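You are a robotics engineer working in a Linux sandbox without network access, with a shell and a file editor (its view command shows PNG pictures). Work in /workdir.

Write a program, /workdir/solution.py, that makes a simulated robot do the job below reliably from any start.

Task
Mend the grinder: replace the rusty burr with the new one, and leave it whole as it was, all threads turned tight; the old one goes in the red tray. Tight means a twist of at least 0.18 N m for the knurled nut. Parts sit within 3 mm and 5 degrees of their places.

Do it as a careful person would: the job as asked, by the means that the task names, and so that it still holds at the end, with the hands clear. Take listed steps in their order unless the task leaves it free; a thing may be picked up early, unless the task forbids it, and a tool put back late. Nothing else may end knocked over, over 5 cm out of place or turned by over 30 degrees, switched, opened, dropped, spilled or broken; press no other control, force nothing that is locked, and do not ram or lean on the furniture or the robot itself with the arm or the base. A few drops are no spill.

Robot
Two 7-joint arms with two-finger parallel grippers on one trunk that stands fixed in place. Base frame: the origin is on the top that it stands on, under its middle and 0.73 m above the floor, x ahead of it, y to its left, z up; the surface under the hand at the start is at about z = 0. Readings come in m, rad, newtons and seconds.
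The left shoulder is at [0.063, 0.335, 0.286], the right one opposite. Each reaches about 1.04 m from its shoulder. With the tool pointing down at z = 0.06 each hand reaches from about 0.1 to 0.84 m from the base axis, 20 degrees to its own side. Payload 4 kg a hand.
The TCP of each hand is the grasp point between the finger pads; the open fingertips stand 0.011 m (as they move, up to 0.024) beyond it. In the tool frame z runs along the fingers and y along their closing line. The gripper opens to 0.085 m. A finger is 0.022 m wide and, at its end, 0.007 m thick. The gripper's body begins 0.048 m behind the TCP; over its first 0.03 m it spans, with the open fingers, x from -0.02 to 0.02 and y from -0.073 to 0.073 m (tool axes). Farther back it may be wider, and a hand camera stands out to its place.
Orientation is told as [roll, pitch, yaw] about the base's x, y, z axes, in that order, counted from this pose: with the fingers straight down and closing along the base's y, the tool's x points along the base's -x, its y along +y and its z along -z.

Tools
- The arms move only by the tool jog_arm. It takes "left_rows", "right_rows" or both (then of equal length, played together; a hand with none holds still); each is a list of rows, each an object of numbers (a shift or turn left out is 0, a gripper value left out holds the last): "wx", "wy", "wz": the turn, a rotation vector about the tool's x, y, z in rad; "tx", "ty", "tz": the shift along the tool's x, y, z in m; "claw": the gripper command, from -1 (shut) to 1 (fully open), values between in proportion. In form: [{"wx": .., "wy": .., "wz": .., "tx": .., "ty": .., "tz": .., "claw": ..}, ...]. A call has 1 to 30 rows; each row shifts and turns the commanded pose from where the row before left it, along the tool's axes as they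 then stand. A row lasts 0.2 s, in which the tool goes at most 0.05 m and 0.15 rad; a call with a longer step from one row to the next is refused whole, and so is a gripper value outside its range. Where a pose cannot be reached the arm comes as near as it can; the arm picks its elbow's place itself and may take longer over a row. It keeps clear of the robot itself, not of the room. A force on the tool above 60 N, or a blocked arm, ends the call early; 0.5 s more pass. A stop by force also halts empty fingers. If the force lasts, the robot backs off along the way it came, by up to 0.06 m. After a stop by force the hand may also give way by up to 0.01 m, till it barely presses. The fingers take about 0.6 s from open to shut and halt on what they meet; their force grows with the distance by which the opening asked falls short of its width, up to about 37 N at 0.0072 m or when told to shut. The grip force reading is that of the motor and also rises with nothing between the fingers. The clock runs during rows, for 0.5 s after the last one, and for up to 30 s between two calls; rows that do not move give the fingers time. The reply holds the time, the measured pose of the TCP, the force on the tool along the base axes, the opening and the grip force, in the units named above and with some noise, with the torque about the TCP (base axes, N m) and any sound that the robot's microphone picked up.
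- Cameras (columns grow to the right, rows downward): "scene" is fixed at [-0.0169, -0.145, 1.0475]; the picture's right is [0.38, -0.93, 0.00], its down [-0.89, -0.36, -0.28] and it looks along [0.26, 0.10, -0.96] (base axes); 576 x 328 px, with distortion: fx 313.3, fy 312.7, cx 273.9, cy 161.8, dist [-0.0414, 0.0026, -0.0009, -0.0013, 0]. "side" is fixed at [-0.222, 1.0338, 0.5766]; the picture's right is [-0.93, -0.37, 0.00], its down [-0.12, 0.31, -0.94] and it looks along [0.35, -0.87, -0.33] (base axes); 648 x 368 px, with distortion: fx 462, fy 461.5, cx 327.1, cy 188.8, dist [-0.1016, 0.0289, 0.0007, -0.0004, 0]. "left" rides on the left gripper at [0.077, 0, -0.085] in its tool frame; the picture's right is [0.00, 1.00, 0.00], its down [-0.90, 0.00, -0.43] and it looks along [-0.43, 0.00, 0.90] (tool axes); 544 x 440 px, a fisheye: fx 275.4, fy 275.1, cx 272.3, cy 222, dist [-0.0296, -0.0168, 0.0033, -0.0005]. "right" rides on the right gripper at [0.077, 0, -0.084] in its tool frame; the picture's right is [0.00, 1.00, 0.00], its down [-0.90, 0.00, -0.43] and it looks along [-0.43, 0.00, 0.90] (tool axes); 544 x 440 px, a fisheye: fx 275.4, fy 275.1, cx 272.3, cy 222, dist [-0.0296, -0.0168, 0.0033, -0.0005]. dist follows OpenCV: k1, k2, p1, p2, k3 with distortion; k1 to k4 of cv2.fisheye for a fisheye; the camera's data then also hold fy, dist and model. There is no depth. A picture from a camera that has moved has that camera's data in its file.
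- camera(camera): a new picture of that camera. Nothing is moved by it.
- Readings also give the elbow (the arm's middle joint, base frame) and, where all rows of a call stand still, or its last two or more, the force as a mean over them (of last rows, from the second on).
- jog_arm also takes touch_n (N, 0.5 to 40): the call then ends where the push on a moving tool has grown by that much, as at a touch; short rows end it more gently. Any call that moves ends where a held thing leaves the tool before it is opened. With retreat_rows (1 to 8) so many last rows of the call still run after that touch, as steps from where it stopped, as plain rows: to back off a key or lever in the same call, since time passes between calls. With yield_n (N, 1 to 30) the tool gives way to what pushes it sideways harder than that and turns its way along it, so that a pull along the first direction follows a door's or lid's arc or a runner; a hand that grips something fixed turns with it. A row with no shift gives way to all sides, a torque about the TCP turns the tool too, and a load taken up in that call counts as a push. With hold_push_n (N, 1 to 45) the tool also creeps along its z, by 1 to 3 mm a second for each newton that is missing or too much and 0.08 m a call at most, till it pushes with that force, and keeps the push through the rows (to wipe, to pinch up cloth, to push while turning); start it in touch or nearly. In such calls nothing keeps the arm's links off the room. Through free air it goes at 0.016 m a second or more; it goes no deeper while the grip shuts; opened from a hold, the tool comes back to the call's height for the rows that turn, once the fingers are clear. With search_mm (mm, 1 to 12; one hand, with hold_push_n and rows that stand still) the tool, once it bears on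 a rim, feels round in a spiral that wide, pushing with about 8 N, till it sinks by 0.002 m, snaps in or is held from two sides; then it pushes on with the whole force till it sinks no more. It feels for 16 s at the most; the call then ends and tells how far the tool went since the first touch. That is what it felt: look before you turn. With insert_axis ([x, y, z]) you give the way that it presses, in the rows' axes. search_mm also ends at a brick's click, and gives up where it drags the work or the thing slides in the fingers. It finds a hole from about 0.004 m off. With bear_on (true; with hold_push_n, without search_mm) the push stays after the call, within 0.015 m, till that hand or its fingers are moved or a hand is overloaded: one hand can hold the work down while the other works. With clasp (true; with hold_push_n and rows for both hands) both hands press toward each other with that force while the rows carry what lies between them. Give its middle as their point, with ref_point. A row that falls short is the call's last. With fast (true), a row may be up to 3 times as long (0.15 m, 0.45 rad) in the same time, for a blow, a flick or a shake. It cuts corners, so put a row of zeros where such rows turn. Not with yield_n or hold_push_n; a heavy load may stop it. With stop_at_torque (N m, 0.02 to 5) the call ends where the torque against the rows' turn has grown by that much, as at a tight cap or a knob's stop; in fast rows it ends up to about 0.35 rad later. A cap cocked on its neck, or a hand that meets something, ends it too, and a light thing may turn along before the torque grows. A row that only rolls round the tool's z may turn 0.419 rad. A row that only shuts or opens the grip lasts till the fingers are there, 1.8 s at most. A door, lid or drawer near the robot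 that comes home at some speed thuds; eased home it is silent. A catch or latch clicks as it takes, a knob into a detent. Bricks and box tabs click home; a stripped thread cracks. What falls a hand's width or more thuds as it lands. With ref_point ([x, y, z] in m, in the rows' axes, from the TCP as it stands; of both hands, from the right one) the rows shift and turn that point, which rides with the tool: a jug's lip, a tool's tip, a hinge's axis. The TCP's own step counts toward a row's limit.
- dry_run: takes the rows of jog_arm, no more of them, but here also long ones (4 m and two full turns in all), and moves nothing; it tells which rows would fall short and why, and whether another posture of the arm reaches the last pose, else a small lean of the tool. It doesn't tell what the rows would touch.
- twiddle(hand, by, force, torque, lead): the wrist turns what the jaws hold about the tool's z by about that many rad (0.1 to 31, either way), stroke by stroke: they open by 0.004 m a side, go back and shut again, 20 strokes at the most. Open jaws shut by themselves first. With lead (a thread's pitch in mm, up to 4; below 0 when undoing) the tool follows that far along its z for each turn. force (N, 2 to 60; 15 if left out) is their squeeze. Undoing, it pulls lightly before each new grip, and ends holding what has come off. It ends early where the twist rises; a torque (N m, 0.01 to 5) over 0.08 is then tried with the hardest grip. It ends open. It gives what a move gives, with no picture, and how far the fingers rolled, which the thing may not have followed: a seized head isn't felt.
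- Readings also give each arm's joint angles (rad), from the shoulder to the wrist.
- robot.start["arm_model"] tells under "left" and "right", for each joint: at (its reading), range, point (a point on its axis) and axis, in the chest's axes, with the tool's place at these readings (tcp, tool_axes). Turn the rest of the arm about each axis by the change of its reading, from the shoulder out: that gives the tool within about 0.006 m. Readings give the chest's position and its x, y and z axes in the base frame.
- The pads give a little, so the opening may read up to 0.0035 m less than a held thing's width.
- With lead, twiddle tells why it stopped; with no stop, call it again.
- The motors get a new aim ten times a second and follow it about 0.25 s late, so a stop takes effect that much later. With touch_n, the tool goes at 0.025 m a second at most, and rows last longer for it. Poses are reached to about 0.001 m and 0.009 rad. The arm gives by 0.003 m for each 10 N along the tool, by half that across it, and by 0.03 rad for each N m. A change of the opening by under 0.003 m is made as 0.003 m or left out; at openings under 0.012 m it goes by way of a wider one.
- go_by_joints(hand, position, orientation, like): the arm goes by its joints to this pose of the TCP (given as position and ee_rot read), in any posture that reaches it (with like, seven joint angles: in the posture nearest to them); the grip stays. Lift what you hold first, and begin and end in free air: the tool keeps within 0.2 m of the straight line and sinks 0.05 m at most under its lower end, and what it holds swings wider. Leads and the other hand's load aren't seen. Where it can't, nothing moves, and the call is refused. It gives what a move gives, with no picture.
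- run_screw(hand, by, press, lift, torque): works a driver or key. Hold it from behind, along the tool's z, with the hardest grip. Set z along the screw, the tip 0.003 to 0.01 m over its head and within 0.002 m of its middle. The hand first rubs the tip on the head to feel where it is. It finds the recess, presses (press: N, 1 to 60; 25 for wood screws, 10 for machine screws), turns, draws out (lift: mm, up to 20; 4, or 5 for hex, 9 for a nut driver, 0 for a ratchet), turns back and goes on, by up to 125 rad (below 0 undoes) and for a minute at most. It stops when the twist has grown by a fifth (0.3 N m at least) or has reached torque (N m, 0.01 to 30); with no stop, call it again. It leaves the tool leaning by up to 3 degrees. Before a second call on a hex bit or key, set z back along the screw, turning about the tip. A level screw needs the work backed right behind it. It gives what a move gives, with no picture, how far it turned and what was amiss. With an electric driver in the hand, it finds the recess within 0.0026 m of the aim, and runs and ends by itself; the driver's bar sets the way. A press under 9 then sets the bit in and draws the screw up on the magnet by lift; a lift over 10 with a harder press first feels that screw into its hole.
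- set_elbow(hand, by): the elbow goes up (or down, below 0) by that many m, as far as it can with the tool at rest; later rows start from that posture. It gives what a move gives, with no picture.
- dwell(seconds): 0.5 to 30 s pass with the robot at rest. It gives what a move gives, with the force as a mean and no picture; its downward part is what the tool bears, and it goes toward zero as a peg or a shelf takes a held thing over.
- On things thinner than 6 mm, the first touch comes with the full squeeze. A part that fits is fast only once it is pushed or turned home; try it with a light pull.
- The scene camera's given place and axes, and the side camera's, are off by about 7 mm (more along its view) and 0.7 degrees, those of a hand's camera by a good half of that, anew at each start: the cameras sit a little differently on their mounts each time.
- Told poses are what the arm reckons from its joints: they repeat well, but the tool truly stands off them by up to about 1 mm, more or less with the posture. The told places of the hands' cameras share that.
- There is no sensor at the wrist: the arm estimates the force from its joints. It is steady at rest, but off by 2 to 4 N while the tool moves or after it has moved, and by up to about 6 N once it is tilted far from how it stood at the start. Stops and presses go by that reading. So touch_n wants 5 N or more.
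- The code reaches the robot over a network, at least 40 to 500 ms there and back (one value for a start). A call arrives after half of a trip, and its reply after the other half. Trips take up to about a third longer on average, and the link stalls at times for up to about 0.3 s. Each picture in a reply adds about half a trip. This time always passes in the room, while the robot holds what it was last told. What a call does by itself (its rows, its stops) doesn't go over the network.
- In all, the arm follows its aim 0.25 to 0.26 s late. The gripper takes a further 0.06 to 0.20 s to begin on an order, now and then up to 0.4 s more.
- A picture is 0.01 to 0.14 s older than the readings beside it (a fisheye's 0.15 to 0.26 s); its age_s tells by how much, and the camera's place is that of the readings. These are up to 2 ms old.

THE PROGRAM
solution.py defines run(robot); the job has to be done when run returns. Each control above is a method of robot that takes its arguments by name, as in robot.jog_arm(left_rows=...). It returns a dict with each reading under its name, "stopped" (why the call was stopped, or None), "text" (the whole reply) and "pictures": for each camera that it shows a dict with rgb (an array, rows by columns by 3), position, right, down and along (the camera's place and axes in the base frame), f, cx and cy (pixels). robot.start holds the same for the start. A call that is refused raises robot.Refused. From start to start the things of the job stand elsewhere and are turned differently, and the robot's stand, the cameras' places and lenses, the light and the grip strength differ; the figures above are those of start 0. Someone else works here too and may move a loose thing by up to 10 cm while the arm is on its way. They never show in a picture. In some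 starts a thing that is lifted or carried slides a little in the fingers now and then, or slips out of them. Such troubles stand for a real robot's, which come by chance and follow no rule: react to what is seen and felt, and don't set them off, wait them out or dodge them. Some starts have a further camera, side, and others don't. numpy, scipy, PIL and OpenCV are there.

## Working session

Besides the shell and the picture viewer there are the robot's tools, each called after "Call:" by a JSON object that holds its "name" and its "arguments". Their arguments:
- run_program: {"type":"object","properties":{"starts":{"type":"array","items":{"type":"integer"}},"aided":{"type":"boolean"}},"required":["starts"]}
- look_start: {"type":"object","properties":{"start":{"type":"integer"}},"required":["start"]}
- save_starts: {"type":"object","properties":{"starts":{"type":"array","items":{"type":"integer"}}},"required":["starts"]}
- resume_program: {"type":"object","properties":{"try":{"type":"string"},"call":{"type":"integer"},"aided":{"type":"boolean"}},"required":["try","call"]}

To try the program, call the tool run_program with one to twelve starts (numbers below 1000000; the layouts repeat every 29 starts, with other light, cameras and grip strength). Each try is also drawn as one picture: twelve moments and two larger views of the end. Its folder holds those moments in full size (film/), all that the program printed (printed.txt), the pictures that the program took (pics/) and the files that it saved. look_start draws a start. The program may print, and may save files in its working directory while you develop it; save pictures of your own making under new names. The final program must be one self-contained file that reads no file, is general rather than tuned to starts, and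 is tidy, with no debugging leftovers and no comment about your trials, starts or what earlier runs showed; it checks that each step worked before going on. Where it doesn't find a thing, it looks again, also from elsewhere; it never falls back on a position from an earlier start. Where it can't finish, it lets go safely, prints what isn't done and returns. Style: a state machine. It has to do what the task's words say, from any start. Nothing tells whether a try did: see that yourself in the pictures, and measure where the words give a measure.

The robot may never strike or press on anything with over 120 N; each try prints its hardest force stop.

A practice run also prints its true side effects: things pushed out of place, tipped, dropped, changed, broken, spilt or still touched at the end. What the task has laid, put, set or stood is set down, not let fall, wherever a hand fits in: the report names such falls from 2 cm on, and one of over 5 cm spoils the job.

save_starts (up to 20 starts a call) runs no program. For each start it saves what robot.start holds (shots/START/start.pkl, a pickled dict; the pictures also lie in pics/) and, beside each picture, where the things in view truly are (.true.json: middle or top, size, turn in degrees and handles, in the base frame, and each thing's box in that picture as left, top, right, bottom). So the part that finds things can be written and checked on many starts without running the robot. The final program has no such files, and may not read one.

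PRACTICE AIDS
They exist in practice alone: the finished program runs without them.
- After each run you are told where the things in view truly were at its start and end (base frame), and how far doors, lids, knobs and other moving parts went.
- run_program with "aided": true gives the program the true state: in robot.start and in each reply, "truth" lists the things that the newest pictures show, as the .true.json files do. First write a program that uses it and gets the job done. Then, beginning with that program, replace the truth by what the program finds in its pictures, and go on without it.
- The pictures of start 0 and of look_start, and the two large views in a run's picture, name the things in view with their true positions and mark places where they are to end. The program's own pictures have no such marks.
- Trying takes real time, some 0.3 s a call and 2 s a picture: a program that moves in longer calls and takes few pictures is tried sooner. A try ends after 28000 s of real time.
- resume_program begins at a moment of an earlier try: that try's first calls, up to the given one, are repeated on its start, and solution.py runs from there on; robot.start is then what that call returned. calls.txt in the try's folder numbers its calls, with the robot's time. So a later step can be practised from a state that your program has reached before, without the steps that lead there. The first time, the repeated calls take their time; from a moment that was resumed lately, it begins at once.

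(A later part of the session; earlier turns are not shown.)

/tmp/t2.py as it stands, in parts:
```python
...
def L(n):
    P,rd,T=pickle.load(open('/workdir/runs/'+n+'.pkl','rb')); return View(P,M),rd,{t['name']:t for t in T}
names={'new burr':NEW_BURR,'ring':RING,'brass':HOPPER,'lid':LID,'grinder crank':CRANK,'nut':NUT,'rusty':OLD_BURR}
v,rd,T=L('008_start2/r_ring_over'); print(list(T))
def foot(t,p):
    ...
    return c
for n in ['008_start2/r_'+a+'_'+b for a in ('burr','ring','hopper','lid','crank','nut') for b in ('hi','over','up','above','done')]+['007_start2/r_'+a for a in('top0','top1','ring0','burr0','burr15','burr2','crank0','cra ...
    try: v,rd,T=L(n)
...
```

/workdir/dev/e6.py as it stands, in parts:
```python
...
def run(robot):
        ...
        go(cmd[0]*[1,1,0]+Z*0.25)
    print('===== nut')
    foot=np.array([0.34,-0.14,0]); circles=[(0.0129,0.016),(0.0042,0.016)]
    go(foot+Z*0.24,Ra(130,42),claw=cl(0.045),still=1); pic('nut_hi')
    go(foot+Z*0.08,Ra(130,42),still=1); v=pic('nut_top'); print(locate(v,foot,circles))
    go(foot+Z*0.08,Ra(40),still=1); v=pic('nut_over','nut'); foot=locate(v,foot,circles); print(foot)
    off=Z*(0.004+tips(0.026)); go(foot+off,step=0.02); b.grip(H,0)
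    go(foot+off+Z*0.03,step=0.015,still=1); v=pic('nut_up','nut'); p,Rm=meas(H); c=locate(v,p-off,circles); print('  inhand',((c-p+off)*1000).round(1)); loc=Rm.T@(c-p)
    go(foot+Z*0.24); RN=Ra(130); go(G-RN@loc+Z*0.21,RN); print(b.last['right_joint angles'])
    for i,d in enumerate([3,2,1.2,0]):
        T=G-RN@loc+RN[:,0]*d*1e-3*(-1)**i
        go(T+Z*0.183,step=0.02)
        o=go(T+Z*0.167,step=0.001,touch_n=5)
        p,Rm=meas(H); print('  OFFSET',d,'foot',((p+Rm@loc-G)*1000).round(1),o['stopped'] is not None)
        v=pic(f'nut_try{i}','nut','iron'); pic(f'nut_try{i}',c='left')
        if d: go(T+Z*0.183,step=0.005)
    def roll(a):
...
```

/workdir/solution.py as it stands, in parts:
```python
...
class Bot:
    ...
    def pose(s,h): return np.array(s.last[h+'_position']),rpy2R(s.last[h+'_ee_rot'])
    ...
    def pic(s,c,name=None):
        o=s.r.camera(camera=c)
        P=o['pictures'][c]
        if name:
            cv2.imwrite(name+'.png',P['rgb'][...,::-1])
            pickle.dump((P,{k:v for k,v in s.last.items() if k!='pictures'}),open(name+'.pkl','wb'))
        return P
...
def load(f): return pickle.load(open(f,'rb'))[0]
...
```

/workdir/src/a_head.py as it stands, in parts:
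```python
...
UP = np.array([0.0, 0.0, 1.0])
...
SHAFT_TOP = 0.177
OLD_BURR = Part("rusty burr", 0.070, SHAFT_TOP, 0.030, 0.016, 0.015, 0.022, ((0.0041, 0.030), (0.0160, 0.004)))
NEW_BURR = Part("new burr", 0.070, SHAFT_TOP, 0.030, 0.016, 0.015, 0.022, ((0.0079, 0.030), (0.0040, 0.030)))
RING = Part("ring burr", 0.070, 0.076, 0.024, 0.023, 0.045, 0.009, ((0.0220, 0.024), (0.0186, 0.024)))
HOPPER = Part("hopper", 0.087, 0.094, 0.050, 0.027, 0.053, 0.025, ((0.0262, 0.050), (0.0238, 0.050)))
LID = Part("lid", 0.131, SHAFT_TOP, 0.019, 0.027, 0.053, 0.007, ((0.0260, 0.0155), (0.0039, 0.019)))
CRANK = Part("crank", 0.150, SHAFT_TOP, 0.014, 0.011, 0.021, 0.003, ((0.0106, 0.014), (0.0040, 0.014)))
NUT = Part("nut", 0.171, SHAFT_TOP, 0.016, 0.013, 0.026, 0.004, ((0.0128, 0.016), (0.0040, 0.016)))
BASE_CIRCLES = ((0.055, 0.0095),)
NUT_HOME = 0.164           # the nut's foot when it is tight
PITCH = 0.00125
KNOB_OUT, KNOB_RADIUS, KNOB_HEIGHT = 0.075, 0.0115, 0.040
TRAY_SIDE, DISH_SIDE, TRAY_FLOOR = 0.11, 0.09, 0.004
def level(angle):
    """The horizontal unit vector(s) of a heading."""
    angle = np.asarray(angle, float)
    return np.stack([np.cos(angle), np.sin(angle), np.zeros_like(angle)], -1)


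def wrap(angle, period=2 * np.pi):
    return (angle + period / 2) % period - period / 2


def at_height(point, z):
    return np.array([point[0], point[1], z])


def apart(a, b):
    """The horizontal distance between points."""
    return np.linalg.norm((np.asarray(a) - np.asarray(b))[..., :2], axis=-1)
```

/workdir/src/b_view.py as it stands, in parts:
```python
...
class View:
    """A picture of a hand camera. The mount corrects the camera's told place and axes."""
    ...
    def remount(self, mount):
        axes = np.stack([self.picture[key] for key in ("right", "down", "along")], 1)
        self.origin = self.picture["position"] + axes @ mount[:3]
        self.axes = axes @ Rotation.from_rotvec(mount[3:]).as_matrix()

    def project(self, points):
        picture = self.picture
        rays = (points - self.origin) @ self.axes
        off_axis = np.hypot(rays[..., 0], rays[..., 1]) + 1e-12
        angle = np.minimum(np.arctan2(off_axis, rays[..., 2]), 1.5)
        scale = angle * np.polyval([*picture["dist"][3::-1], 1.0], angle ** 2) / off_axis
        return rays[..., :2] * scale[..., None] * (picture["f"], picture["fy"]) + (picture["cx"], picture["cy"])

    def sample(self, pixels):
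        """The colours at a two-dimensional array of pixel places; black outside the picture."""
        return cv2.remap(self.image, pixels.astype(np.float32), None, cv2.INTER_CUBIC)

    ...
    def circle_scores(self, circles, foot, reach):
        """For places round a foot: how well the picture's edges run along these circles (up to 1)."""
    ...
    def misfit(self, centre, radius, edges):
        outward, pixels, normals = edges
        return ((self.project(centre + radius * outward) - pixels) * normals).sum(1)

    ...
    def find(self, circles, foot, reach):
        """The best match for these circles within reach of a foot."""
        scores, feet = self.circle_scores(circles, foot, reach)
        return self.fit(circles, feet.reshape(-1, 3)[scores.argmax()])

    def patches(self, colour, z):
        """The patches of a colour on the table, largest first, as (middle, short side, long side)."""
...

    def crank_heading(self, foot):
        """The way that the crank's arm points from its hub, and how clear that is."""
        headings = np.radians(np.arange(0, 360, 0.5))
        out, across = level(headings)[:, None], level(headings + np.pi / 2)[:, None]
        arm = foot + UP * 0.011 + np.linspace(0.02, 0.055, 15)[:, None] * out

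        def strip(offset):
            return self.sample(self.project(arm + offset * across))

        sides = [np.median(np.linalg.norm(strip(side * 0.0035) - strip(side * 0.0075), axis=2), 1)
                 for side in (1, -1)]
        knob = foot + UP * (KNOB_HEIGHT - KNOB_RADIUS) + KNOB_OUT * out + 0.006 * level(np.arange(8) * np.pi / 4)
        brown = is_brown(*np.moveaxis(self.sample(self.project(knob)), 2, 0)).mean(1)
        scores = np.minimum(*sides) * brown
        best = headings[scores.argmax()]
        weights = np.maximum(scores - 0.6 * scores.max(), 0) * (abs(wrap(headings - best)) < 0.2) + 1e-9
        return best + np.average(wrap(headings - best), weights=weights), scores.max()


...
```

```bash
cd /workdir; cat > /tmp/t3.py <<'E'
exec(open('/tmp/t2.py').read().split("names=")[0])
for n in ['007_start2/r_'+a for a in('top0','top1','crank0','lid0','hop0','ring0','burr0','bare','bare1')]+['008_start2/r_'+a+'_'+b for a in ('burr','ring','hopper','lid') for b in ('above','done')]:
    v,rd,T=L(n); G=np.array([0.215,-0.005,0])
    h=v.find(BASE_CIRCLES,G,0.006); t=v.find(((0.003,0.177),),G,0.003)
    print(n[13:].ljust(14),'foot',((h.foot-G)*1e3)[:2].round(2),round(h.support,2),round(h.size,3),' tip',((t.foot-G)*1e3)[:2].round(2),round(t.support,2),round(t.size,2),np.round(rd['right_joint angles'],1))
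E
python /tmp/t3.py
```

```text
top0           foot [ 0.23 -1.08] 0.58 0.998  tip [ 0.38 -1.25] 0.94 1.0 [ 1.2  0.4  0.9  2.3 -1.1  1.2  2.5]
top1           foot [ 0.39 -1.29] 0.64 1.0  tip [ 0.48 -1.55] 0.79 1.08 [ 2.2  0.6  1.6  1.9 -0.6  1.3  0.8]
crank0         foot [ 0.36 -0.34] 0.64 1.0  tip [ 0.29 -1.67] 0.68 1.04 [ 0.7  0.3 -0.5  1.9  0.2  1.1  0.3]
lid0           foot [ 1.08 -2.  ] 0.74 1.0  tip [ 0.13 -1.28] 0.79 0.99 [ 0.8  0.3 -0.4  1.9  0.1  1.  -0.2]
hop0           foot [ 0.04 -0.55] 0.68 0.999  tip [-0.24 -1.13] 0.89 0.97 [ 0.8  0.3 -0.4  1.9  0.1  1.  -0.2]
ring0          foot [ 0.63 -0.24] 0.96 1.002  tip [ 0.53 -0.83] 0.89 1.12 [-0.4  0.6 -1.2  2.2 -0.4  0.5  1.7]
burr0          foot [ 0.14 -0.99] 0.65 0.999  tip [-0.08 -0.12] 0.99 1.11 [-0.4  0.6 -1.2  2.2 -0.3  0.5  1.7]
bare           foot [ 0.34 -0.85] 0.69 1.001  tip [ 0.49 -1.47] 1.0 1.05 [-0.4  0.6 -1.2  2.2 -0.3  0.5  1.6]
bare1          foot [ 0.35 -0.39] 0.68 1.0  tip [ 0.58 -1.15] 1.0 1.04 [-0.2  0.8 -1.   2.3 -0.2  0.3  1.6]
burr_above     foot [-5.73 -4.06] 0.28 1.027  tip [ 0.9  -0.74] 0.88 0.96 [-0.4  0.5 -1.2  2.2 -0.5  0.7  1.8]
burr_done      foot [ 0.12 -0.45] 0.61 0.999  tip [ 1.63 -0.52] 0.5 1.4 [-0.4  0.5 -1.2  2.2 -0.4  0.6  1.7]
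ring_above     foot [5.39 2.63] 0.43 1.003  tip [ 0.18 -0.61] 0.92 1.03 [-0.4  0.5 -1.2  2.2 -0.5  0.6  1.7]
ring_done      foot [0.23 0.04] 0.97 0.999  tip [-0.05  0.78] 0.62 1.47 [-0.4  0.5 -1.2  2.2 -0.4  0.6  1.7]
hopper_above   foot [1.   2.38] 0.92 0.965  tip [0.23 0.63] 0.51 1.52 [-0.4  0.5 -1.2  2.2 -0.4  0.7  1.7]
hopper_done    foot [-0.34  0.07] 0.92 1.0  tip [-0.25 -2.29] 0.58 1.38 [-0.4  0.5 -1.2  2.2 -0.4  0.6  1.7]
lid_above      foot [ 0.63 -0.58] 0.68 1.001  tip [2.78 2.32] 0.38 1.28 [-0.4  0.5 -1.2  2.2 -0.4  0.6  1.7]
lid_done       foot [ 0.42 -0.19] 0.99 1.0  tip [ 1.13 -2.55] 0.44 1.49 [-0.4  0.6 -1.2  2.2 -0.4  0.6  1.7]
```

```bash
cd /workdir; cat > /tmp/t4.py <<'E'
exec(open('/tmp/t2.py').read().split("names=")[0])
R0=np.diag([-1.,1,-1])
for n in ['007_start2/r_'+a for a in('ring0','burr0','bare')]+['008_start2/r_'+a+'_'+b for a in ('burr','ring','hopper','lid') for b in ('above','done')]:
    v,rd,T=L(n); P=v.picture
    R=Rotation.from_euler('xyz',rd['right_ee_rot']).as_matrix()@R0
    A=np.stack([P[k] for k in('right','down','along')],1)
    print(n[13:].ljust(14),(R.T@(P['position']-rd['right_position'])*1e3).round(2),np.degrees(Rotation.from_matrix(R.T@A).as_euler('xyz')).round(2),P['age_s'],P['position'],P['along'])
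print({k:v for k,v in P.items() if k!='rgb'})
E
python /tmp/t4.py
```

```text
ring0          [ 76.36   0.52 -84.79] [-2.554e+01  4.000e-02  9.006e+01] 0.197 [ 0.2193 -0.0105  0.3132] [-0.1502  0.2448 -0.9579]
burr0          [ 76.19   0.52 -85.07] [-2.552e+01 -1.000e-02  9.011e+01] 0.191 [ 0.2201 -0.0105  0.3138] [-0.1468  0.2406 -0.9595]
bare           [ 75.97   0.21 -84.87] [-2.550e+01  8.000e-02  9.005e+01] 0.194 [ 0.2201 -0.0122  0.3146] [-0.14    0.2525 -0.9574]
burr_above     [ 76.01   0.71 -84.42] [-2.552e+01 -2.000e-02  9.008e+01] 0.184 [ 0.2197 -0.0125  0.3466] [-0.1433  0.2471 -0.9584]
burr_done      [ 76.09   0.38 -85.16] [-25.49   0.    90.03] 0.169 [ 0.2189 -0.012   0.3286] [-0.1433  0.2475 -0.9582]
ring_above     [ 76.51   0.43 -84.51] [-2.556e+01  2.000e-02  9.006e+01] 0.182 [ 0.2173 -0.0088  0.3319] [-0.1381  0.2437 -0.9599]
ring_done      [ 76.24   0.74 -84.76] [-2.544e+01 -3.000e-02  9.004e+01] 0.192 [ 0.2175 -0.0079  0.3288] [-0.1429  0.2444 -0.9591]
hopper_above   [ 76.26   0.41 -84.87] [-25.55   0.    90.02] 0.19 [ 0.2172 -0.007   0.3464] [-0.1398  0.2441 -0.9596]
hopper_done    [ 7.621e+01 -2.000e-02 -8.479e+01] [-2.542e+01  3.000e-02  9.004e+01] 0.198 [ 0.2183 -0.0085  0.3286] [-0.1397  0.2443 -0.9596]
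lid_above      [ 76.3    0.27 -84.97] [-2.553e+01  2.000e-02  9.003e+01] 0.173 [ 0.217  -0.0113  0.3291] [-0.141   0.2437 -0.9596]
lid_done       [ 76.1    0.49 -84.88] [-2.557e+01  1.000e-02  9.002e+01] 0.168 [ 0.2162 -0.0108  0.3292] [-0.1395  0.2428 -0.96  ]
{'position': array([ 0.2162, -0.0108,  0.3292]), 'right': array([8.660e-01, 5.001e-01, 6.000e-04]), 'down': array([ 0.4802, -0.8313, -0.28  ]), 'along': array([-0.1395,  0.2428, -0.96  ]), 'f': 275.4, 'cx': 272.3, 'cy': 222.0, 'fy': 275.1, 'dist': array([-0.0296, -0.0168,  0.0033, -0.0005]), 'model': 'fisheye', 'age_s': 0.168}
```

```bash
cd /workdir/src && cat > c_arm.py <<'E'

# ---------------------------------------------------------------- moving

class Trouble(Exception):
    """A step went wrong in a way that the job can come back from."""


class GiveUp(Exception):
    """The job cannot go on."""


TILT = np.radians(42)      # puts the hand camera straight over the grasp point
FULL_GAP = 0.085
ROLL_LIMIT = 2.65          # how far the last joint is rolled to either side


def hand_axes(heading, tilt):
    """The tool's axes, as columns, for fingers that lean from straight down toward a heading."""
    ahead = level(heading)
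    x = np.cos(tilt) * ahead + np.sin(tilt) * UP
    z = np.sin(tilt) * ahead - np.cos(tilt) * UP
    return np.stack([x, np.cross(z, x), z], -1)


def grasp_offset(part, tilt):
    """Where the foot of a part lies in the tool frame when it is held as intended."""
    fingertips = np.sqrt(0.0571 ** 2 - (part.width / 2 - 0.005) ** 2) - 0.0325
    lowest = np.array([-0.011 if tilt else 0.0, 0.0, fingertips])
    return lowest - part.hold * hand_axes(0.0, tilt).T @ UP


def row(shift=(0, 0, 0), turn=(0, 0, 0), gap=None):
    values = dict(zip(("tx", "ty", "tz", "wx", "wy", "wz"), map(float, (*shift, *turn))))
    if gap is not None:
        values["claw"] = float(np.clip(2 * gap / FULL_GAP - 1, -1, 1))
    return values


class Arm:
    """One arm, with its latest readings."""

    def __init__(self, robot, side):
        self.robot, self.side, self.reply = robot, side, robot.start
        self.held_width = None

    def read(self, name):
        return np.array(self.reply[f"{self.side}_{name}"])

    @property
    def position(self):
        return self.read("position")

    @property
    def axes(self):
        return Rotation.from_euler("xyz", self.read("ee_rot")).as_matrix() @ np.diag([-1.0, 1.0, -1.0])

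    @property
    def gap(self):
        return float(self.read("finger_gap"))

    def play(self, rows, **options):
        """Run rows. Tells whether a touch or twist that was asked for ended them."""
        for first in range(0, len(rows), 30):
            self.reply = self.robot.jog_arm(**{f"{self.side}_rows": rows[first:first + 30]}, **options)
            stopped = self.reply["stopped"]
            if stopped and self.held_width:
                self.reply = self.robot.dwell(seconds=0.5)
            if self.held_width and self.gap < self.held_width - 0.006:
                raise Trouble("the part left the fingers")
            if stopped and not options:
                raise Trouble(stopped)
            if stopped:
                return True
        return False

    def move(self, position, axes, step=0.04, gap=None, gain=1.0):
        """Go straight to a pose."""
        facing = self.axes
        shift = gain * (position - self.position)
        turn = gain * Rotation.from_matrix(facing.T @ axes).as_rotvec()
        count = int(max(np.linalg.norm(shift) / step, np.linalg.norm(turn) / 0.14)) + 1
        rows = []
        for _ in range(count):
            rows.append(row(facing.T @ shift / count, turn / count, gap))
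            facing = facing @ Rotation.from_rotvec(turn / count).as_matrix()
        self.play(rows + [row()])

    def reach(self, position, axes, tolerance=0.0015, **options):
        """Go to a pose and correct till the tool is there."""
        self.move(position, axes, **options)
        for _ in range(4):
            error = position - self.position
            lean = Rotation.from_matrix(self.axes.T @ axes).magnitude()
            if np.linalg.norm(error * (1, 1, 0.5)) < tolerance and lean < 10 * tolerance + 0.003:
                return
            self.move(position, axes, gain=0.7)
        if np.linalg.norm(position - self.position) > 0.004:
            raise Trouble("the arm does not get to its pose")

    def lift(self, by, step=0.03, **options):
        """Go straight up, or down for a negative way. Tells whether a touch ended it."""
        count = int(abs(by) / step) + 1
        return self.play([row(self.axes.T @ UP * by / count)] * count, **options)

    def roll(self, angle, advance=0.0, **options):
        """Turn about the fingers' axis, clockwise as seen from the wrist, advancing along it."""
        count = int(abs(angle) / 0.41) + 1
        rows = [row(turn=(0, 0, angle / count))] * count
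        if advance:
            rows.insert(count // 2, row(shift=(0, 0, advance)))
        return self.play(rows, **options)

    def roll_to(self, joint_angle):
        self.roll(self.read("joint angles")[6] - joint_angle)

    def open(self, gap):
        self.held_width = None
        self.play([row(gap=gap)])

    def shut(self, width):
        """Grip; fails unless something of this width is between the pads."""
        self.play([row(gap=0.0)])
        if abs(self.gap - width) > 0.0035:
            self.play([row()] * 3)
        if abs(self.gap - width) > 0.0035:
            raise Trouble(f"the fingers shut to {self.gap * 1000:.0f} mm, not {width * 1000:.0f} mm")
        self.held_width = width

E
cat > d_room.py <<'E'

# ---------------------------------------------------------------- room to move

TABLE = np.array([[0.08, -0.40], [0.44, 0.40]])
SHOULDER = np.array([0.063, -0.335, 0.286])
WRIST = np.array([0.0, 0.0, -0.31])                 # the wrist's centre in the tool frame
HEADINGS = np.radians(np.arange(20, 201, 5))        # within the last joint's range
ROBOT_POSTS = [(0.06, 0.33, 0.055, 0.4), (0.06, -0.33, 0.055, 0.4), (0.0, 0.0, 0.08, 0.12), (-0.03, 0.0, 0.06, 0.6)]


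def hand_balls(gap):
    """The open hand and the wrist as balls (x, y, z, radius) in the tool frame."""
    pad = gap / 2 + 0.004
    finger = [(pad, 0.010, 0.011), (pad + 0.004, -0.010, 0.013), (pad / 2 + 0.026, -0.035, 0.02), (0.045, -0.062, 0.025)]
    return np.array([(0.0, side * y, z, radius) for y, z, radius in finger for side in (1, -1)]
                    + [(0.0, 0.0, z, 0.046) for z in np.arange(-0.10, -0.32, -0.035)]
                    + [(0.0, 0.0, -0.07, 0.03), (0.077, 0.0, -0.095, 0.03)])


def opening(part):
    return part.width + 0.022


def room_at(points, posts):
    """The distance of points from upright posts, each (x, y, radius, top)."""
    posts = np.array(posts)
    aside = apart(points[..., None, :], posts[:, :3]) - posts[:, 2]
    above = points[..., None, 2] - posts[:, 3]
    outside = np.hypot(np.maximum(aside, 0), np.maximum(above, 0))
    return np.where(outside > 0, outside, np.maximum(aside, above)).min(-1)


def hand_room(part, feet, headings, tilt, posts, front):
    """The clearance of a hand that takes a part at these feet, for each heading.

    Beyond x = front stands the counter with the slanting leaflet. A wrist too near the shoulder
    counts as a lack of clearance too.
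    """
    axes, balls = hand_axes(headings, tilt), hand_balls(opening(part))
    tools = np.asarray(feet)[..., None, :] - axes @ grasp_offset(part, tilt)
    centres = tools[..., None, :] + np.einsum("hij,bj->hbi", axes, balls[:, :3])
    counter = 0.8 * (front + 0.7 * np.maximum(centres[..., 2] - 0.17, 0) - centres[..., 0])
    room = (np.minimum(room_at(centres, posts), counter) - balls[:, 3]).min(-1)
    wrists = tools + axes @ WRIST - SHOULDER
    wrists[..., 2] = np.maximum(wrists[..., 2], 0)
    return np.minimum(room, np.linalg.norm(wrists, axis=-1) - 0.255)


def crowding(room):
    """The cost of little clearance, comparable to metres of way."""
    return 10 * np.maximum(0.025 - room, 0) + 100 * np.maximum(0.008 - room, 0)

E
cat > e_job.py <<'E'

# ---------------------------------------------------------------- the job

STACK = (NEW_BURR, RING, HOPPER, LID, CRANK, NUT)
CLEAR = SHAFT_TOP + 0.022   # what is carried passes over the grinder with its foot at this height
LOOKOUTS = ((0.28, -0.10, 115), (0.32, -0.30, 150), (0.24, 0.12, 85), (0.38, -0.05, 170), (0.20, -0.14, 100))
PECKS = [np.zeros(3)] * 2 + [radius * level(turn) for radius, count in ((0.0009, 6), (0.0018, 9))
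                             for turn in np.arange(count) * 2 * np.pi / count]
MAX_TROUBLES = 14


@dataclass
class Place:
    foot: np.ndarray
    heading: float   # of the crank's arm; for round parts, of the hand that put them there


class Job:
    """The state machine. Each state is a method that returns the next one."""

    def __init__(self, robot):
        self.robot = robot
        self.arm = Arm(robot, "right")
        self.mount = np.zeros(6)      # correction of the hand camera: shift and turn in its own axes
        self.tool_in_camera = []      # the TCP and the tool's axes as the camera's data have them
        self.axis = None              # foot of the grinder's shaft, as the tilted hand finds it
        self.roll_axis = None         # the same, as the upright hand finds it
        self.heading = None           # of the tilted hand at the grinder
        self.tray = self.dish = None
        self.crank_home = self.crank_heading = None
        self.crank_set = False
        self.nut_home = None          # the height of the tight nut's foot as the camera sees it
        self.nut_state = "tight"      # tight, loose or started
        self.stack = [OLD_BURR, *STACK[1:]]
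        self.lying = {}
        self.held = self.offset = self.tilt = None
        self.discarded = False

    def run(self):
        state, troubles = self.survey, 0
        while state:
            try:
                state = state()
            except (Trouble, self.robot.Refused) as trouble:
                print(f"{state.__name__}: {trouble}")
                troubles += 1
                if troubles > MAX_TROUBLES:
                    raise GiveUp("too many setbacks") from trouble
                state = self.recover

    # ---- states

    def survey(self):
        """Move the left arm aside and find the grinder, the tray and the dish."""
        left = Arm(self.robot, "left")
        left.move(np.array([0.31, 0.46, 0.43]), left.axes)
        views = [View(self.robot.start["pictures"][side], self.mount) for side in ("right", "left")]
        for view in self.looking_round(views):
            for middle, _, _ in view.patches(is_green, 0.01)[:2]:
                seen = view.find(BASE_CIRCLES, at_height(middle, 0), 0.06)
                if self.axis is None and seen.support > 0.55:
                    self.axis = seen.foot
            self.tray = self.square(view, is_red, TRAY_SIDE, self.tray)
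            self.dish = self.square(view, is_blue, DISH_SIDE, self.dish)
            if not any(place is None for place in (self.axis, self.tray, self.dish)):
                self.lying[NEW_BURR] = Place(at_height(self.dish, TRAY_FLOOR), np.radians(80))
                return self.calibrate
        raise GiveUp("the grinder, the red tray or the dish was not found")

    def calibrate(self):
        """Look at the whole grinder from several poses; solve for its axis and the camera's mount."""
        self.heading = self.best_heading(RING, self.axis + UP * RING.seat, TILT, np.radians(110))
        tilted = hand_axes(self.heading, TILT)
        for _ in range(4):
            self.travel(at_height(self.axis, 0.24), tilted, gap=0.06)
            seen = self.look().find(BASE_CIRCLES, self.axis, 0.12)
            shifted, self.axis = apart(seen.foot, self.axis), seen.foot
            if seen.support > 0.5 and shifted < 0.008:
                break
        else:
            raise Trouble("the grinder is not where it was seen")
        poses = [(0.24, 0, TILT), (0.21, 0, TILT), (0.26, 0, 0), (0.22, 0, 0), (0.22, -1.5, 0), (0.22, -3.0, 0)]
        views = []
        for z, turn, tilt in poses:
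            self.arm.move(at_height(self.axis, z), hand_axes(self.heading + turn, tilt))
            views.append(self.look())
        self.mount, self.axis, self.roll_axis = solve_mount(views, [pose[2] > 0 for pose in poses], self.axis)
        self.crank_home, clearness = views[0].crank_heading(self.axis + UP * CRANK.seat)
        if clearness < 25:
            raise Trouble("the crank does not show")
        self.crank_heading = self.crank_home
        return self.choose

    def choose(self):
        """Pick the next step from what is on the grinder, on the table and in the hand."""
        if self.held is OLD_BURR:
            return self.discard
        if self.held:
            return self.fit if self.held is self.wanted() and self.tilt else self.put_aside
        if OLD_BURR in self.stack:
            return self.take_off if self.nut_state == "loose" else self.unscrew
        if self.stack and self.stack[-1] is CRANK and not self.crank_set:
            return self.turn_crank
        if self.wanted():
            return self.pick_up
        return {"loose": self.screw_on, "started": self.tighten, "tight": self.inspect}[self.nut_state]

    def unscrew(self):
        """Turn the nut off its thread, stroke by stroke, and lift it."""
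        self.over_nut()
        if self.nut_home is None:
            self.nut_home = self.nut_height()
        height = self.nut_height() - self.nut_home
        self.arm.reach(self.upright(NUT, NUT_HOME + height), self.arm.axes, 0.0005, step=0.015)
        rise = PITCH * ROLL_LIMIT / np.pi
        for _ in range(14):
            self.arm.shut(NUT.width)
            self.arm.roll(-2 * ROLL_LIMIT, -rise)
            height += rise
            if height > 0.005 and self.comes_up():
                self.nut_state = "loose"
                self.stack.pop()
                self.take(NUT, 0.0)
                self.arm.lift(0.03, step=0.01)
                self.arm.roll_to(0.0)
                return self.choose
            self.arm.open(NUT.width + 0.01)
            self.arm.roll_to(-ROLL_LIMIT)
        raise GiveUp("the nut does not come off")

    def take_off(self):
        """Lift the top part off the grinder. The crank and the nut are taken from straight above."""
        part = self.stack[-1]
        if part in (CRANK, NUT):
            tilt, axes = 0.0, hand_axes(handy(self.crank_heading), 0.0)
            grasp = self.upright(part, part.seat)
        else:
            self.look_at_grinder(opening(part))
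            tilt, axes = TILT, hand_axes(self.heading, TILT)
            grasp = self.axis + UP * part.seat - axes @ grasp_offset(part, tilt)
        self.travel(grasp + UP * 0.04, axes, gap=opening(part))
        self.arm.reach(grasp, axes, 0.0005, step=0.02)
        self.arm.shut(part.width)
        self.stack.pop()
        self.take(part, tilt)
        self.arm.lift(0.02, step=0.005)
        self.arm.lift(CLEAR - part.seat - 0.02, step=0.02)
        return self.choose

    def put_aside(self):
        """Stand the held part on a free spot from which the tilted hand can take it again."""
        part, place = self.held, self.free_place(self.held, self.tilt)
        self.carry(place.foot + UP * 0.06, place.heading)
        self.set_down(place.foot, place.heading)
        self.lying[part] = Place(at_height(self.held_foot(), 0.0), place.heading)
        self.let_go()
        return self.choose

    def discard(self):
        """Set the rusty burr down in the red tray."""
        heading = self.best_heading(OLD_BURR, self.tray, self.tilt, np.radians(150))
        self.carry(at_height(self.tray, 0.10), heading)
        tray = self.square(self.look(), is_red, TRAY_SIDE)
        if tray is None:
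            self.tray = self.find_tray()
            return self.discard
        shifted, self.tray = apart(tray, self.tray), tray
        if shifted > 0.02:
            return self.discard
        self.set_down(at_height(tray, TRAY_FLOOR), heading)
        if not self.look().surrounded(self.held_foot(), is_red):
            self.arm.lift(0.09)
            return self.discard
        self.let_go()
        self.discarded = True
        return self.choose

    def pick_up(self):
        """Take the part that is wanted next from the table."""
        part = self.wanted()
        place, heading, tilt = self.hover_over(part)
        axes = hand_axes(heading, tilt)
        grasp = place.foot - axes @ grasp_offset(part, tilt)
        self.travel(grasp + UP * part.height, axes, step=0.02)
        if self.arm.lift(grasp[2] - self.arm.position[2], step=0.005, touch_n=12):
            raise Trouble(f"the fingers met something on the way to the {part.name}")
        self.arm.shut(part.width)
        del self.lying[part]
        self.take(part, tilt)
        self.gauge()
        self.arm.lift(0.03, step=0.015)
        return self.choose

    def fit(self):
        """Thread the held part onto the shaft and lower it to its seat."""
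        part, axes = self.held, hand_axes(self.heading, TILT)
        self.carry(self.axis + UP * CLEAR, self.heading)
        self.gauge()
        for peck in PECKS:
            self.arm.reach(self.axis + peck + UP * (part.mouth + 0.004) - axes @ self.offset, axes, 0.0004, step=0.02)
            self.gauge()
            depth = min(0.012, part.mouth - part.seat + 0.004)
            self.arm.lift(-0.004 - depth, step=0.001, touch_n=5)
            if self.held_foot()[2] < part.mouth - 0.004:
                break
            self.arm.lift(0.004)
        else:
            raise Trouble(f"the {part.name} does not go in")
        if part.mouth - part.seat > 0.01:
            self.slide_down(part.seat)
        if abs(self.held_foot()[2] - part.seat) > 0.003:
            raise Trouble(f"the {part.name} stops short of its seat")
        self.stack.append(part)
        self.let_go()
        self.check_seated(part)
        return self.choose

    def turn_crank(self):
        """Turn the crank on its shaft till it points as it did at first."""
        for _ in range(4):
            view = self.look_at_grinder()
            self.crank_heading, _ = view.crank_heading(self.axis + UP * CRANK.seat)
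            error = wrap(self.crank_home - self.crank_heading)
            if abs(error) < np.radians(1.5):
                self.crank_set = True
                return self.choose
            axes = hand_axes(handy(self.crank_heading + error / 2) - error / 2, 0.0)
            self.travel(self.upright(CRANK, CRANK.seat + 0.04), axes, gap=opening(CRANK))
            self.arm.reach(self.upright(CRANK, CRANK.seat), axes, 0.0005, step=0.02)
            self.arm.shut(CRANK.width)
            self.arm.roll(-error)
            self.arm.open(opening(CRANK))
        raise Trouble("the crank does not stay as it is turned")

    def screw_on(self):
        """Run the nut down by long strokes till less than a turn is left."""
        self.over_nut()
        left = self.nut_height() - self.nut_home
        self.arm.reach(self.upright(NUT, NUT_HOME + left), self.arm.axes, 0.0005, step=0.015)
        self.arm.roll_to(ROLL_LIMIT)
        for _ in range(12):
            angle = min(2 * ROLL_LIMIT, 2 * np.pi * (left / PITCH - 0.4))
            if angle < 1.5:
                self.nut_state = "started"
                return self.choose
            self.arm.reach(self.upright(NUT, NUT_HOME + left), self.arm.axes, 0.0007)
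            self.arm.shut(NUT.width)
            self.arm.lift(-0.001)
            jammed = self.arm.roll(angle, PITCH * angle / (2 * np.pi), stop_at_torque=0.45)
            self.arm.open(NUT.width + 0.01)
            self.arm.roll_to(ROLL_LIMIT)
            left = self.nut_height() - self.nut_home
        raise GiveUp("the nut does not run down its thread")

    def tighten(self):
        """Turn the nut till its twist is well over what counts as tight."""
        self.arm.roll_to(0.5)
        self.arm.reach(self.upright(NUT, NUT_HOME), self.arm.axes, 0.0005, step=0.015)
        for _ in range(4):
            self.arm.reply = self.robot.twiddle(hand="right", by=2 * np.pi, force=25, torque=0.3, lead=PITCH * 1000)
            if self.arm.reply["stopped"]:
                self.nut_state = "tight"
                return self.choose
        raise GiveUp("the nut does not get tight")

    def inspect(self):
        """Check the grinder once more and take the hand away."""
        self.arm.open(NUT.width + 0.02)
        self.over_nut()
        print(f"nut {1000 * (self.nut_height() - self.nut_home):+.1f} mm from its first height")
        view = self.look_at_grinder()
        heading, _ = view.crank_heading(self.axis + UP * CRANK.seat)
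        print(f"crank {np.degrees(wrap(heading - self.crank_home)):+.1f} degrees from its first heading")
        self.withdraw()
        print("done")

    def recover(self):
        """Get clear after a setback, and find out where a lost part is."""
        part, arm = self.held, self.arm
        if part and arm.gap > part.width - 0.006:
            arm.lift(CLEAR - self.held_foot()[2], step=0.01)
            return self.put_aside
        self.held = None
        arm.open(max(arm.gap, opening(part or NUT)))
        if part:
            self.lying[part] = Place(at_height(arm.position, 0.0), self.heading)
        self.rise()
        if self.crank_home is None:
            return self.survey
        if part:
            self.look_at_grinder()
            self.hover_over(part)
        return self.choose

    # ---- steps of the states

    def wanted(self):
        """The part to be picked up next, or None."""
        if OLD_BURR in self.stack:
            return None
        if not self.discarded:
            return OLD_BURR
        return STACK[len(self.stack)] if len(self.stack) < len(STACK) else None

    def take(self, part, tilt):
        self.held, self.tilt, self.offset = part, tilt, grasp_offset(part, tilt)

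    def held_foot(self):
        return self.arm.position + self.arm.axes @ self.offset

    def upright(self, part, z):
        """The place of the upright hand that holds a part on the shaft, its foot at this height."""
        return self.roll_axis + UP * (z + grasp_offset(part, 0.0)[2])

    def travel_height(self):
        return CLEAR + (self.arm.position[2] - self.held_foot()[2] if self.held else 0.028)

    def rise(self):
        if self.arm.position[2] < self.travel_height() - 0.004:
            self.arm.lift(self.travel_height() - self.arm.position[2], step=0.04)

    def travel(self, position, axes, gap=None, **options):
        """Go to a pose; unless it is straight above or below, by way of the height that clears the grinder."""
        turn = Rotation.from_matrix(self.arm.axes.T @ axes).magnitude()
        if apart(position, self.arm.position) > 0.02 or turn > 0.1:
            self.rise()
            height = max(self.travel_height(), position[2])
            self.arm.move(at_height(position, height), axes, gap=gap)
            if height - position[2] < 0.002:
                return
        self.arm.reach(position, axes, gap=gap, **options)

    def carry(self, foot, heading):
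        axes = hand_axes(heading, self.tilt)
        self.travel(foot - axes @ self.offset, axes)

    def set_down(self, foot, heading):
        """Lower the held part till it stands."""
        self.carry(foot + UP * 0.02, heading)
        self.gauge()
        self.slide_down(foot[2])
        if abs(self.held_foot()[2] - foot[2]) > 0.006:
            raise Trouble(f"the {self.held.name} meets something on its way down")

    def slide_down(self, z):
        """Lower the held part till it touches, slowly near the height where it should."""
        for _ in range(4):
            way = self.held_foot()[2] - z
            if way > 0.007 and self.arm.lift(0.005 - way, step=0.004, touch_n=7):
                continue
            if not self.arm.lift(z - 0.006 - self.held_foot()[2], step=0.0012, touch_n=5):
                return
            if self.held_foot()[2] < z + 0.0025:
                return

    def let_go(self):
        self.arm.open(opening(self.held))
        self.held = None
        self.arm.lift(0.02, step=0.01)

    def comes_up(self):
        """Pull lightly at what is held; tells whether it follows."""
        before = self.arm.position[2]
        self.arm.lift(0.0025)
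        risen = self.arm.position[2] - before
        if risen > 0.0016 and not self.arm.lift(0.005, step=0.001, touch_n=6):
            return True
        self.arm.lift(-0.0025)
        return False

    def over_nut(self):
        """Bring the upright hand over the nut, with the wrist ready for a stroke that undoes it."""
        position = self.upright(NUT, NUT.seat + 0.02)
        if self.arm.axes[2, 2] > -0.99 or apart(position, self.arm.position) > 0.02:
            self.travel(position, hand_axes(self.heading, 0.0))
        self.arm.reach(position, hand_axes(np.arctan2(*self.arm.axes[1::-1, 0]), 0.0), gap=NUT.width + 0.01)
        self.arm.roll_to(-ROLL_LIMIT)

    def nut_height(self):
        """The height of the nut's foot, from a slanting view of it on the shaft."""
        view = self.look()
        fits = [view.fit(NUT.circles, self.roll_axis + UP * z, free=UP[None])
                for z in np.arange(NUT_HOME - 0.001, NUT.seat + 0.002, 0.001)]
        return max(fits, key=lambda seen: seen.support).foot[2]

    def check_seated(self, part):
        view = self.look_at_grinder(opening(part))
        seen = view.find(part.circles, self.axis + UP * part.seat, 0.004)
        print(f"{part.name} is on, {1000 * apart(seen.foot, self.axis):.1f} mm off the axis")

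    # ---- looking

    def look(self):
        picture = self.robot.camera(camera="right")["pictures"]["right"]
        view = View(picture, self.mount)
        camera = np.stack([picture[key] for key in ("right", "down", "along")])
        self.tool_in_camera.append(camera @ np.column_stack([self.arm.axes, self.arm.position - picture["position"]]))
        return view

    def gauge(self):
        """Measure where the held part sits in the hand."""
        view, part = self.look(), self.held
        picture = view.picture
        tool = np.stack([picture[key] for key in ("right", "down", "along")], 1) @ np.median(self.tool_in_camera, 0)
        axes, position = tool[:, :3], tool[:, 3] + picture["position"]
        seen = view.find(part.circles, position + axes @ self.offset, 0.005)
        if seen.support > 0.55 and self.tilt:
            self.offset = axes.T @ (seen.foot - position)

    def look_at_grinder(self, gap=0.06):
        """Look straight down the shaft with the empty hand, and follow the grinder if it has been moved."""
        for _ in range(3):
            self.travel(at_height(self.axis, 0.215), hand_axes(self.heading, TILT), gap=max(gap, 0.06))
            view = self.look()
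            seen = view.find(BASE_CIRCLES, self.axis, 0.12)
            shift = seen.foot - self.axis
            if seen.support > 0.5 and np.linalg.norm(shift) < 0.002:
                self.axis = self.axis + 0.3 * shift
                return view
            if seen.support > 0.5:
                self.axis, self.roll_axis = self.axis + shift, self.roll_axis + shift
        raise Trouble("the grinder is not where it was seen")

    def looking_round(self, views=(), near=None):
        """Yield the given views, then new ones from the lookouts, nearest first."""
        yield from views
        near = self.arm.position if near is None else near
        for x, y, degrees in sorted(LOOKOUTS, key=lambda lookout: apart(lookout[:2], near[:2])):
            self.travel(np.array([x, y, 0.30]), hand_axes(np.radians(degrees), TILT), gap=None if self.held else 0.08)
            yield self.look()

    @staticmethod
    def square(view, colour, side, known=None):
        """The middle of a whole tray of this colour and side in a view, else what was known."""
        for middle, short, long in view.patches(colour, 0.015):
            if short > 0.8 * side and long < 1.25 * side:
                return at_height(middle, 0.0)
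        return known

    def find_tray(self):
        for view in self.looking_round(near=self.tray):
            tray = self.square(view, is_red, TRAY_SIDE)
            if tray is not None:
                return tray
        raise GiveUp("the red tray was not found")

    def hover_over(self, part):
        """Find a part on the table and hover over it: its place, and the heading and tilt to take it with."""
        place = self.lying[part]
        grasp = self.close_look(part, place)
        refuted = []
        for view in () if grasp else self.looking_round(near=place.foot):
            for foot in self.candidates(view, part, refuted):
                grasp = self.close_look(part, Place(foot, place.heading))
                if grasp:
                    return grasp
                refuted.append(foot)
        if not grasp:
            raise GiveUp(f"the {part.name} was not found")
        return grasp

    def candidates(self, view, part, refuted):
        """The likeliest places of a lost part in a view of the table."""
        scores, feet = view.circle_scores(part.circles, at_height(TABLE.mean(0), 0.0), 0.42)
        scores[~((feet[..., :2] > TABLE[0]) & (feet[..., :2] < TABLE[1])).all(2)] = 0
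        known = [place.foot for other, place in self.lying.items() if other is not part]
        for foot in [*known, *refuted]:
            scores[apart(feet, foot) < 0.015] = 0
        for _ in range(2):
            foot = feet.reshape(-1, 3)[scores.argmax()]
            if scores.max() > 0.5:
                yield foot
            scores[apart(feet, foot) < 0.015] = 0

    def close_look(self, part, place):
        """Hover over a place; if the part stands there, note it and tell how to take it."""
        for _ in range(4):
            foot = at_height(place.foot, self.floor_at(place.foot))
            heading, tilt = self.best_grasp(part, Place(foot, place.heading))
            view_heading = heading if tilt else self.best_heading(part, foot + UP * 0.065, TILT, heading)
            axes = hand_axes(view_heading, TILT)
            self.travel(foot + UP * (0.065 - part.hold) - axes @ grasp_offset(part, TILT), axes, gap=opening(part))
            view = self.look()
            seen = view.find(part.circles, foot, 0.11)
            if seen.support < 0.7 or abs(seen.size - 1.02) > 0.12:
                return None
            planned = place
            place = Place(seen.foot, view.crank_heading(seen.foot)[0] if part is CRANK else heading)
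            if apart(seen.foot, foot) < 0.008 and (part is not CRANK or abs(wrap(place.heading - planned.heading)) < 0.07):
                self.lying[part] = place
                return place, heading, tilt
        return None

    # ---- planning

    def floor_at(self, point):
        return TRAY_FLOOR if apart(point, self.dish) < 0.04 or apart(point, self.tray) < 0.05 else 0.0

    def front(self):
        """The x up to which the table surely reaches."""
        return max(TABLE[1, 0], self.axis[0] + 0.11)

    def posts(self, around=None, part=None):
        """What stands in the way, as upright posts; without the part meant and what it stands on or in."""
        posts = list(ROBOT_POSTS)
        groups = [(self.axis, 0.03, [(0.057, 0.012), (0.048, 0.06), (0.03, 0.14), (0.014, 0.19)]),
                  (self.tray, 0.06, [(0.075, 0.022)]), (self.dish, 0.05, [(0.06, 0.012)])]
        for middle, within, shapes in groups:
            if around is None or apart(around, middle) > within:
                posts += [(*middle[:2], radius, top) for radius, top in shapes]
        if CRANK in self.stack and self.crank_heading is not None and (around is None or apart(around, self.axis) > 0.03):
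            posts.append((*(self.axis + KNOB_OUT * level(self.crank_heading))[:2], 0.015, 0.19))
        for other, place in self.lying.items():
            if other is not part:
                posts.append((*place.foot[:2], other.radius, place.foot[2] + other.height))
            if other is CRANK and other is not part:
                posts += [(*(place.foot + out * level(place.heading))[:2], KNOB_RADIUS, KNOB_HEIGHT * out / KNOB_OUT)
                          for out in (0.025, 0.05, KNOB_OUT)]
        return posts

    def best_heading(self, part, foot, tilt, wish):
        room = hand_room(part, foot, HEADINGS, tilt, self.posts(foot, part), self.front())
        return HEADINGS[np.argmin(crowding(room) + 0.05 * abs(HEADINGS - wish))]

    def best_grasp(self, part, place):
        """Heading and tilt for taking a part from the table: tilted wherever there is room."""
        posts = self.posts(place.foot, part)
        for tilt in (TILT, 0.0):
            headings = HEADINGS
            if part is CRANK:
                headings = np.array([wrap(place.heading - 2) + 2 if tilt else handy(place.heading)])
            room = hand_room(part, place.foot, headings, tilt, posts, self.front())
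            best = np.argmin(crowding(room) + 0.05 * abs(headings - place.heading))
            if not tilt or (room[best] > 0.004 and HEADINGS[0] - 0.1 < headings[best] < HEADINGS[-1] + 0.1):
                return headings[best], tilt

    def free_place(self, part, tilt):
        """A spot near the grinder with room for the part and for the hand."""
        grid = np.meshgrid(np.arange(0.15, self.front() - 0.075, 0.015), np.arange(-0.32, 0.32, 0.015), [0.0])
        feet, posts = np.stack(grid, -1).reshape(-1, 3), self.posts()
        spare = np.broadcast_to((room_at(feet, posts) - part.radius)[:, None], (len(feet), len(HEADINGS)))
        if part is CRANK:
            knobs = feet[:, None] + KNOB_OUT * level(HEADINGS)
            spare = np.minimum(spare, room_at(knobs, posts) - KNOB_RADIUS)
        room = np.min([hand_room(part, feet, HEADINGS, lean, posts, self.front()) for lean in {tilt, TILT}], 0)
        cost = (apart(feet, self.axis)[:, None] + 0.08 * abs(HEADINGS - self.heading)
                + crowding(room) + crowding(spare - 0.02))
        spot, heading = np.unravel_index(cost.argmin(), cost.shape)
        return Place(feet[spot], HEADINGS[heading])

    def withdraw(self):
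        """Let go of what is held, on the table, and take the hand well clear."""
        if self.held:
            self.put_aside()
        self.arm.open(max(self.arm.gap, 0.05))
        self.arm.lift(0.32 - self.arm.position[2])


def handy(heading):
    """Of a heading and its opposite, the one that leaves the last joint nearer its middle."""
    return wrap(heading - 1.3, np.pi) + 1.3


def solve_mount(views, tilted, axis):
    """Fit the camera's mount and the grinder's axis (for the tilted and the upright hand) to views of it."""
    groups = (BASE_CIRCLES, [(radius, NUT_HOME + height) for radius, height in NUT.circles])
    circles = np.array([*groups[0], *groups[1]])
    spread = np.r_[[0.004] * 3, [0.007] * 3, 0.02, 0.02, 0.0007, 0.0007, [0.0005] * len(circles), 0.002]

    def shapes(state, lean):
        foot = axis + [*(state[6:8] + (0 if lean else state[8:10])), 0]
        heights = circles[:, 1] + np.eye(len(circles))[0] * state[-1]
        return list(zip(foot + heights[:, None] * UP, circles[:, 0] + state[10:-1]))

    def misfits(state):
        for view in views:
            view.remount(state[:6])
        return [view.misfit(*shape, edges) for view, lean, edge_sets in zip(views, tilted, found)
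                for shape, edges in zip(shapes(state, lean), edge_sets)]

    found = []
    for view in views:
        found.append([])
        for group in groups:
            seen = view.find(group, axis, 0.014)
            found[-1] += [view.edges(seen.foot + UP * height, radius, 3.0) for radius, height in group]
    state = np.zeros(len(spread))
    for reach in (3.0, 2.0, 1.5, 1.5):
        state = least_squares(lambda x: np.concatenate([*misfits(x), 1.5 * x / spread]), state,
                              loss="cauchy", f_scale=reach / 3, x_scale=spread).x
        support = np.mean([(abs(misfit) < 0.8).sum() / 72 for misfit in misfits(state)])
        found = [[view.edges(*shape, reach) for shape in shapes(state, lean)] for view, lean in zip(views, tilted)]
    print(f"camera mount {np.round(state[:3] * 1000, 1)} mm, {np.round(np.degrees(state[3:6]), 2)} degrees, support {support:.2f}")
    if support < 0.45:
        raise Trouble("the views of the grinder do not agree")
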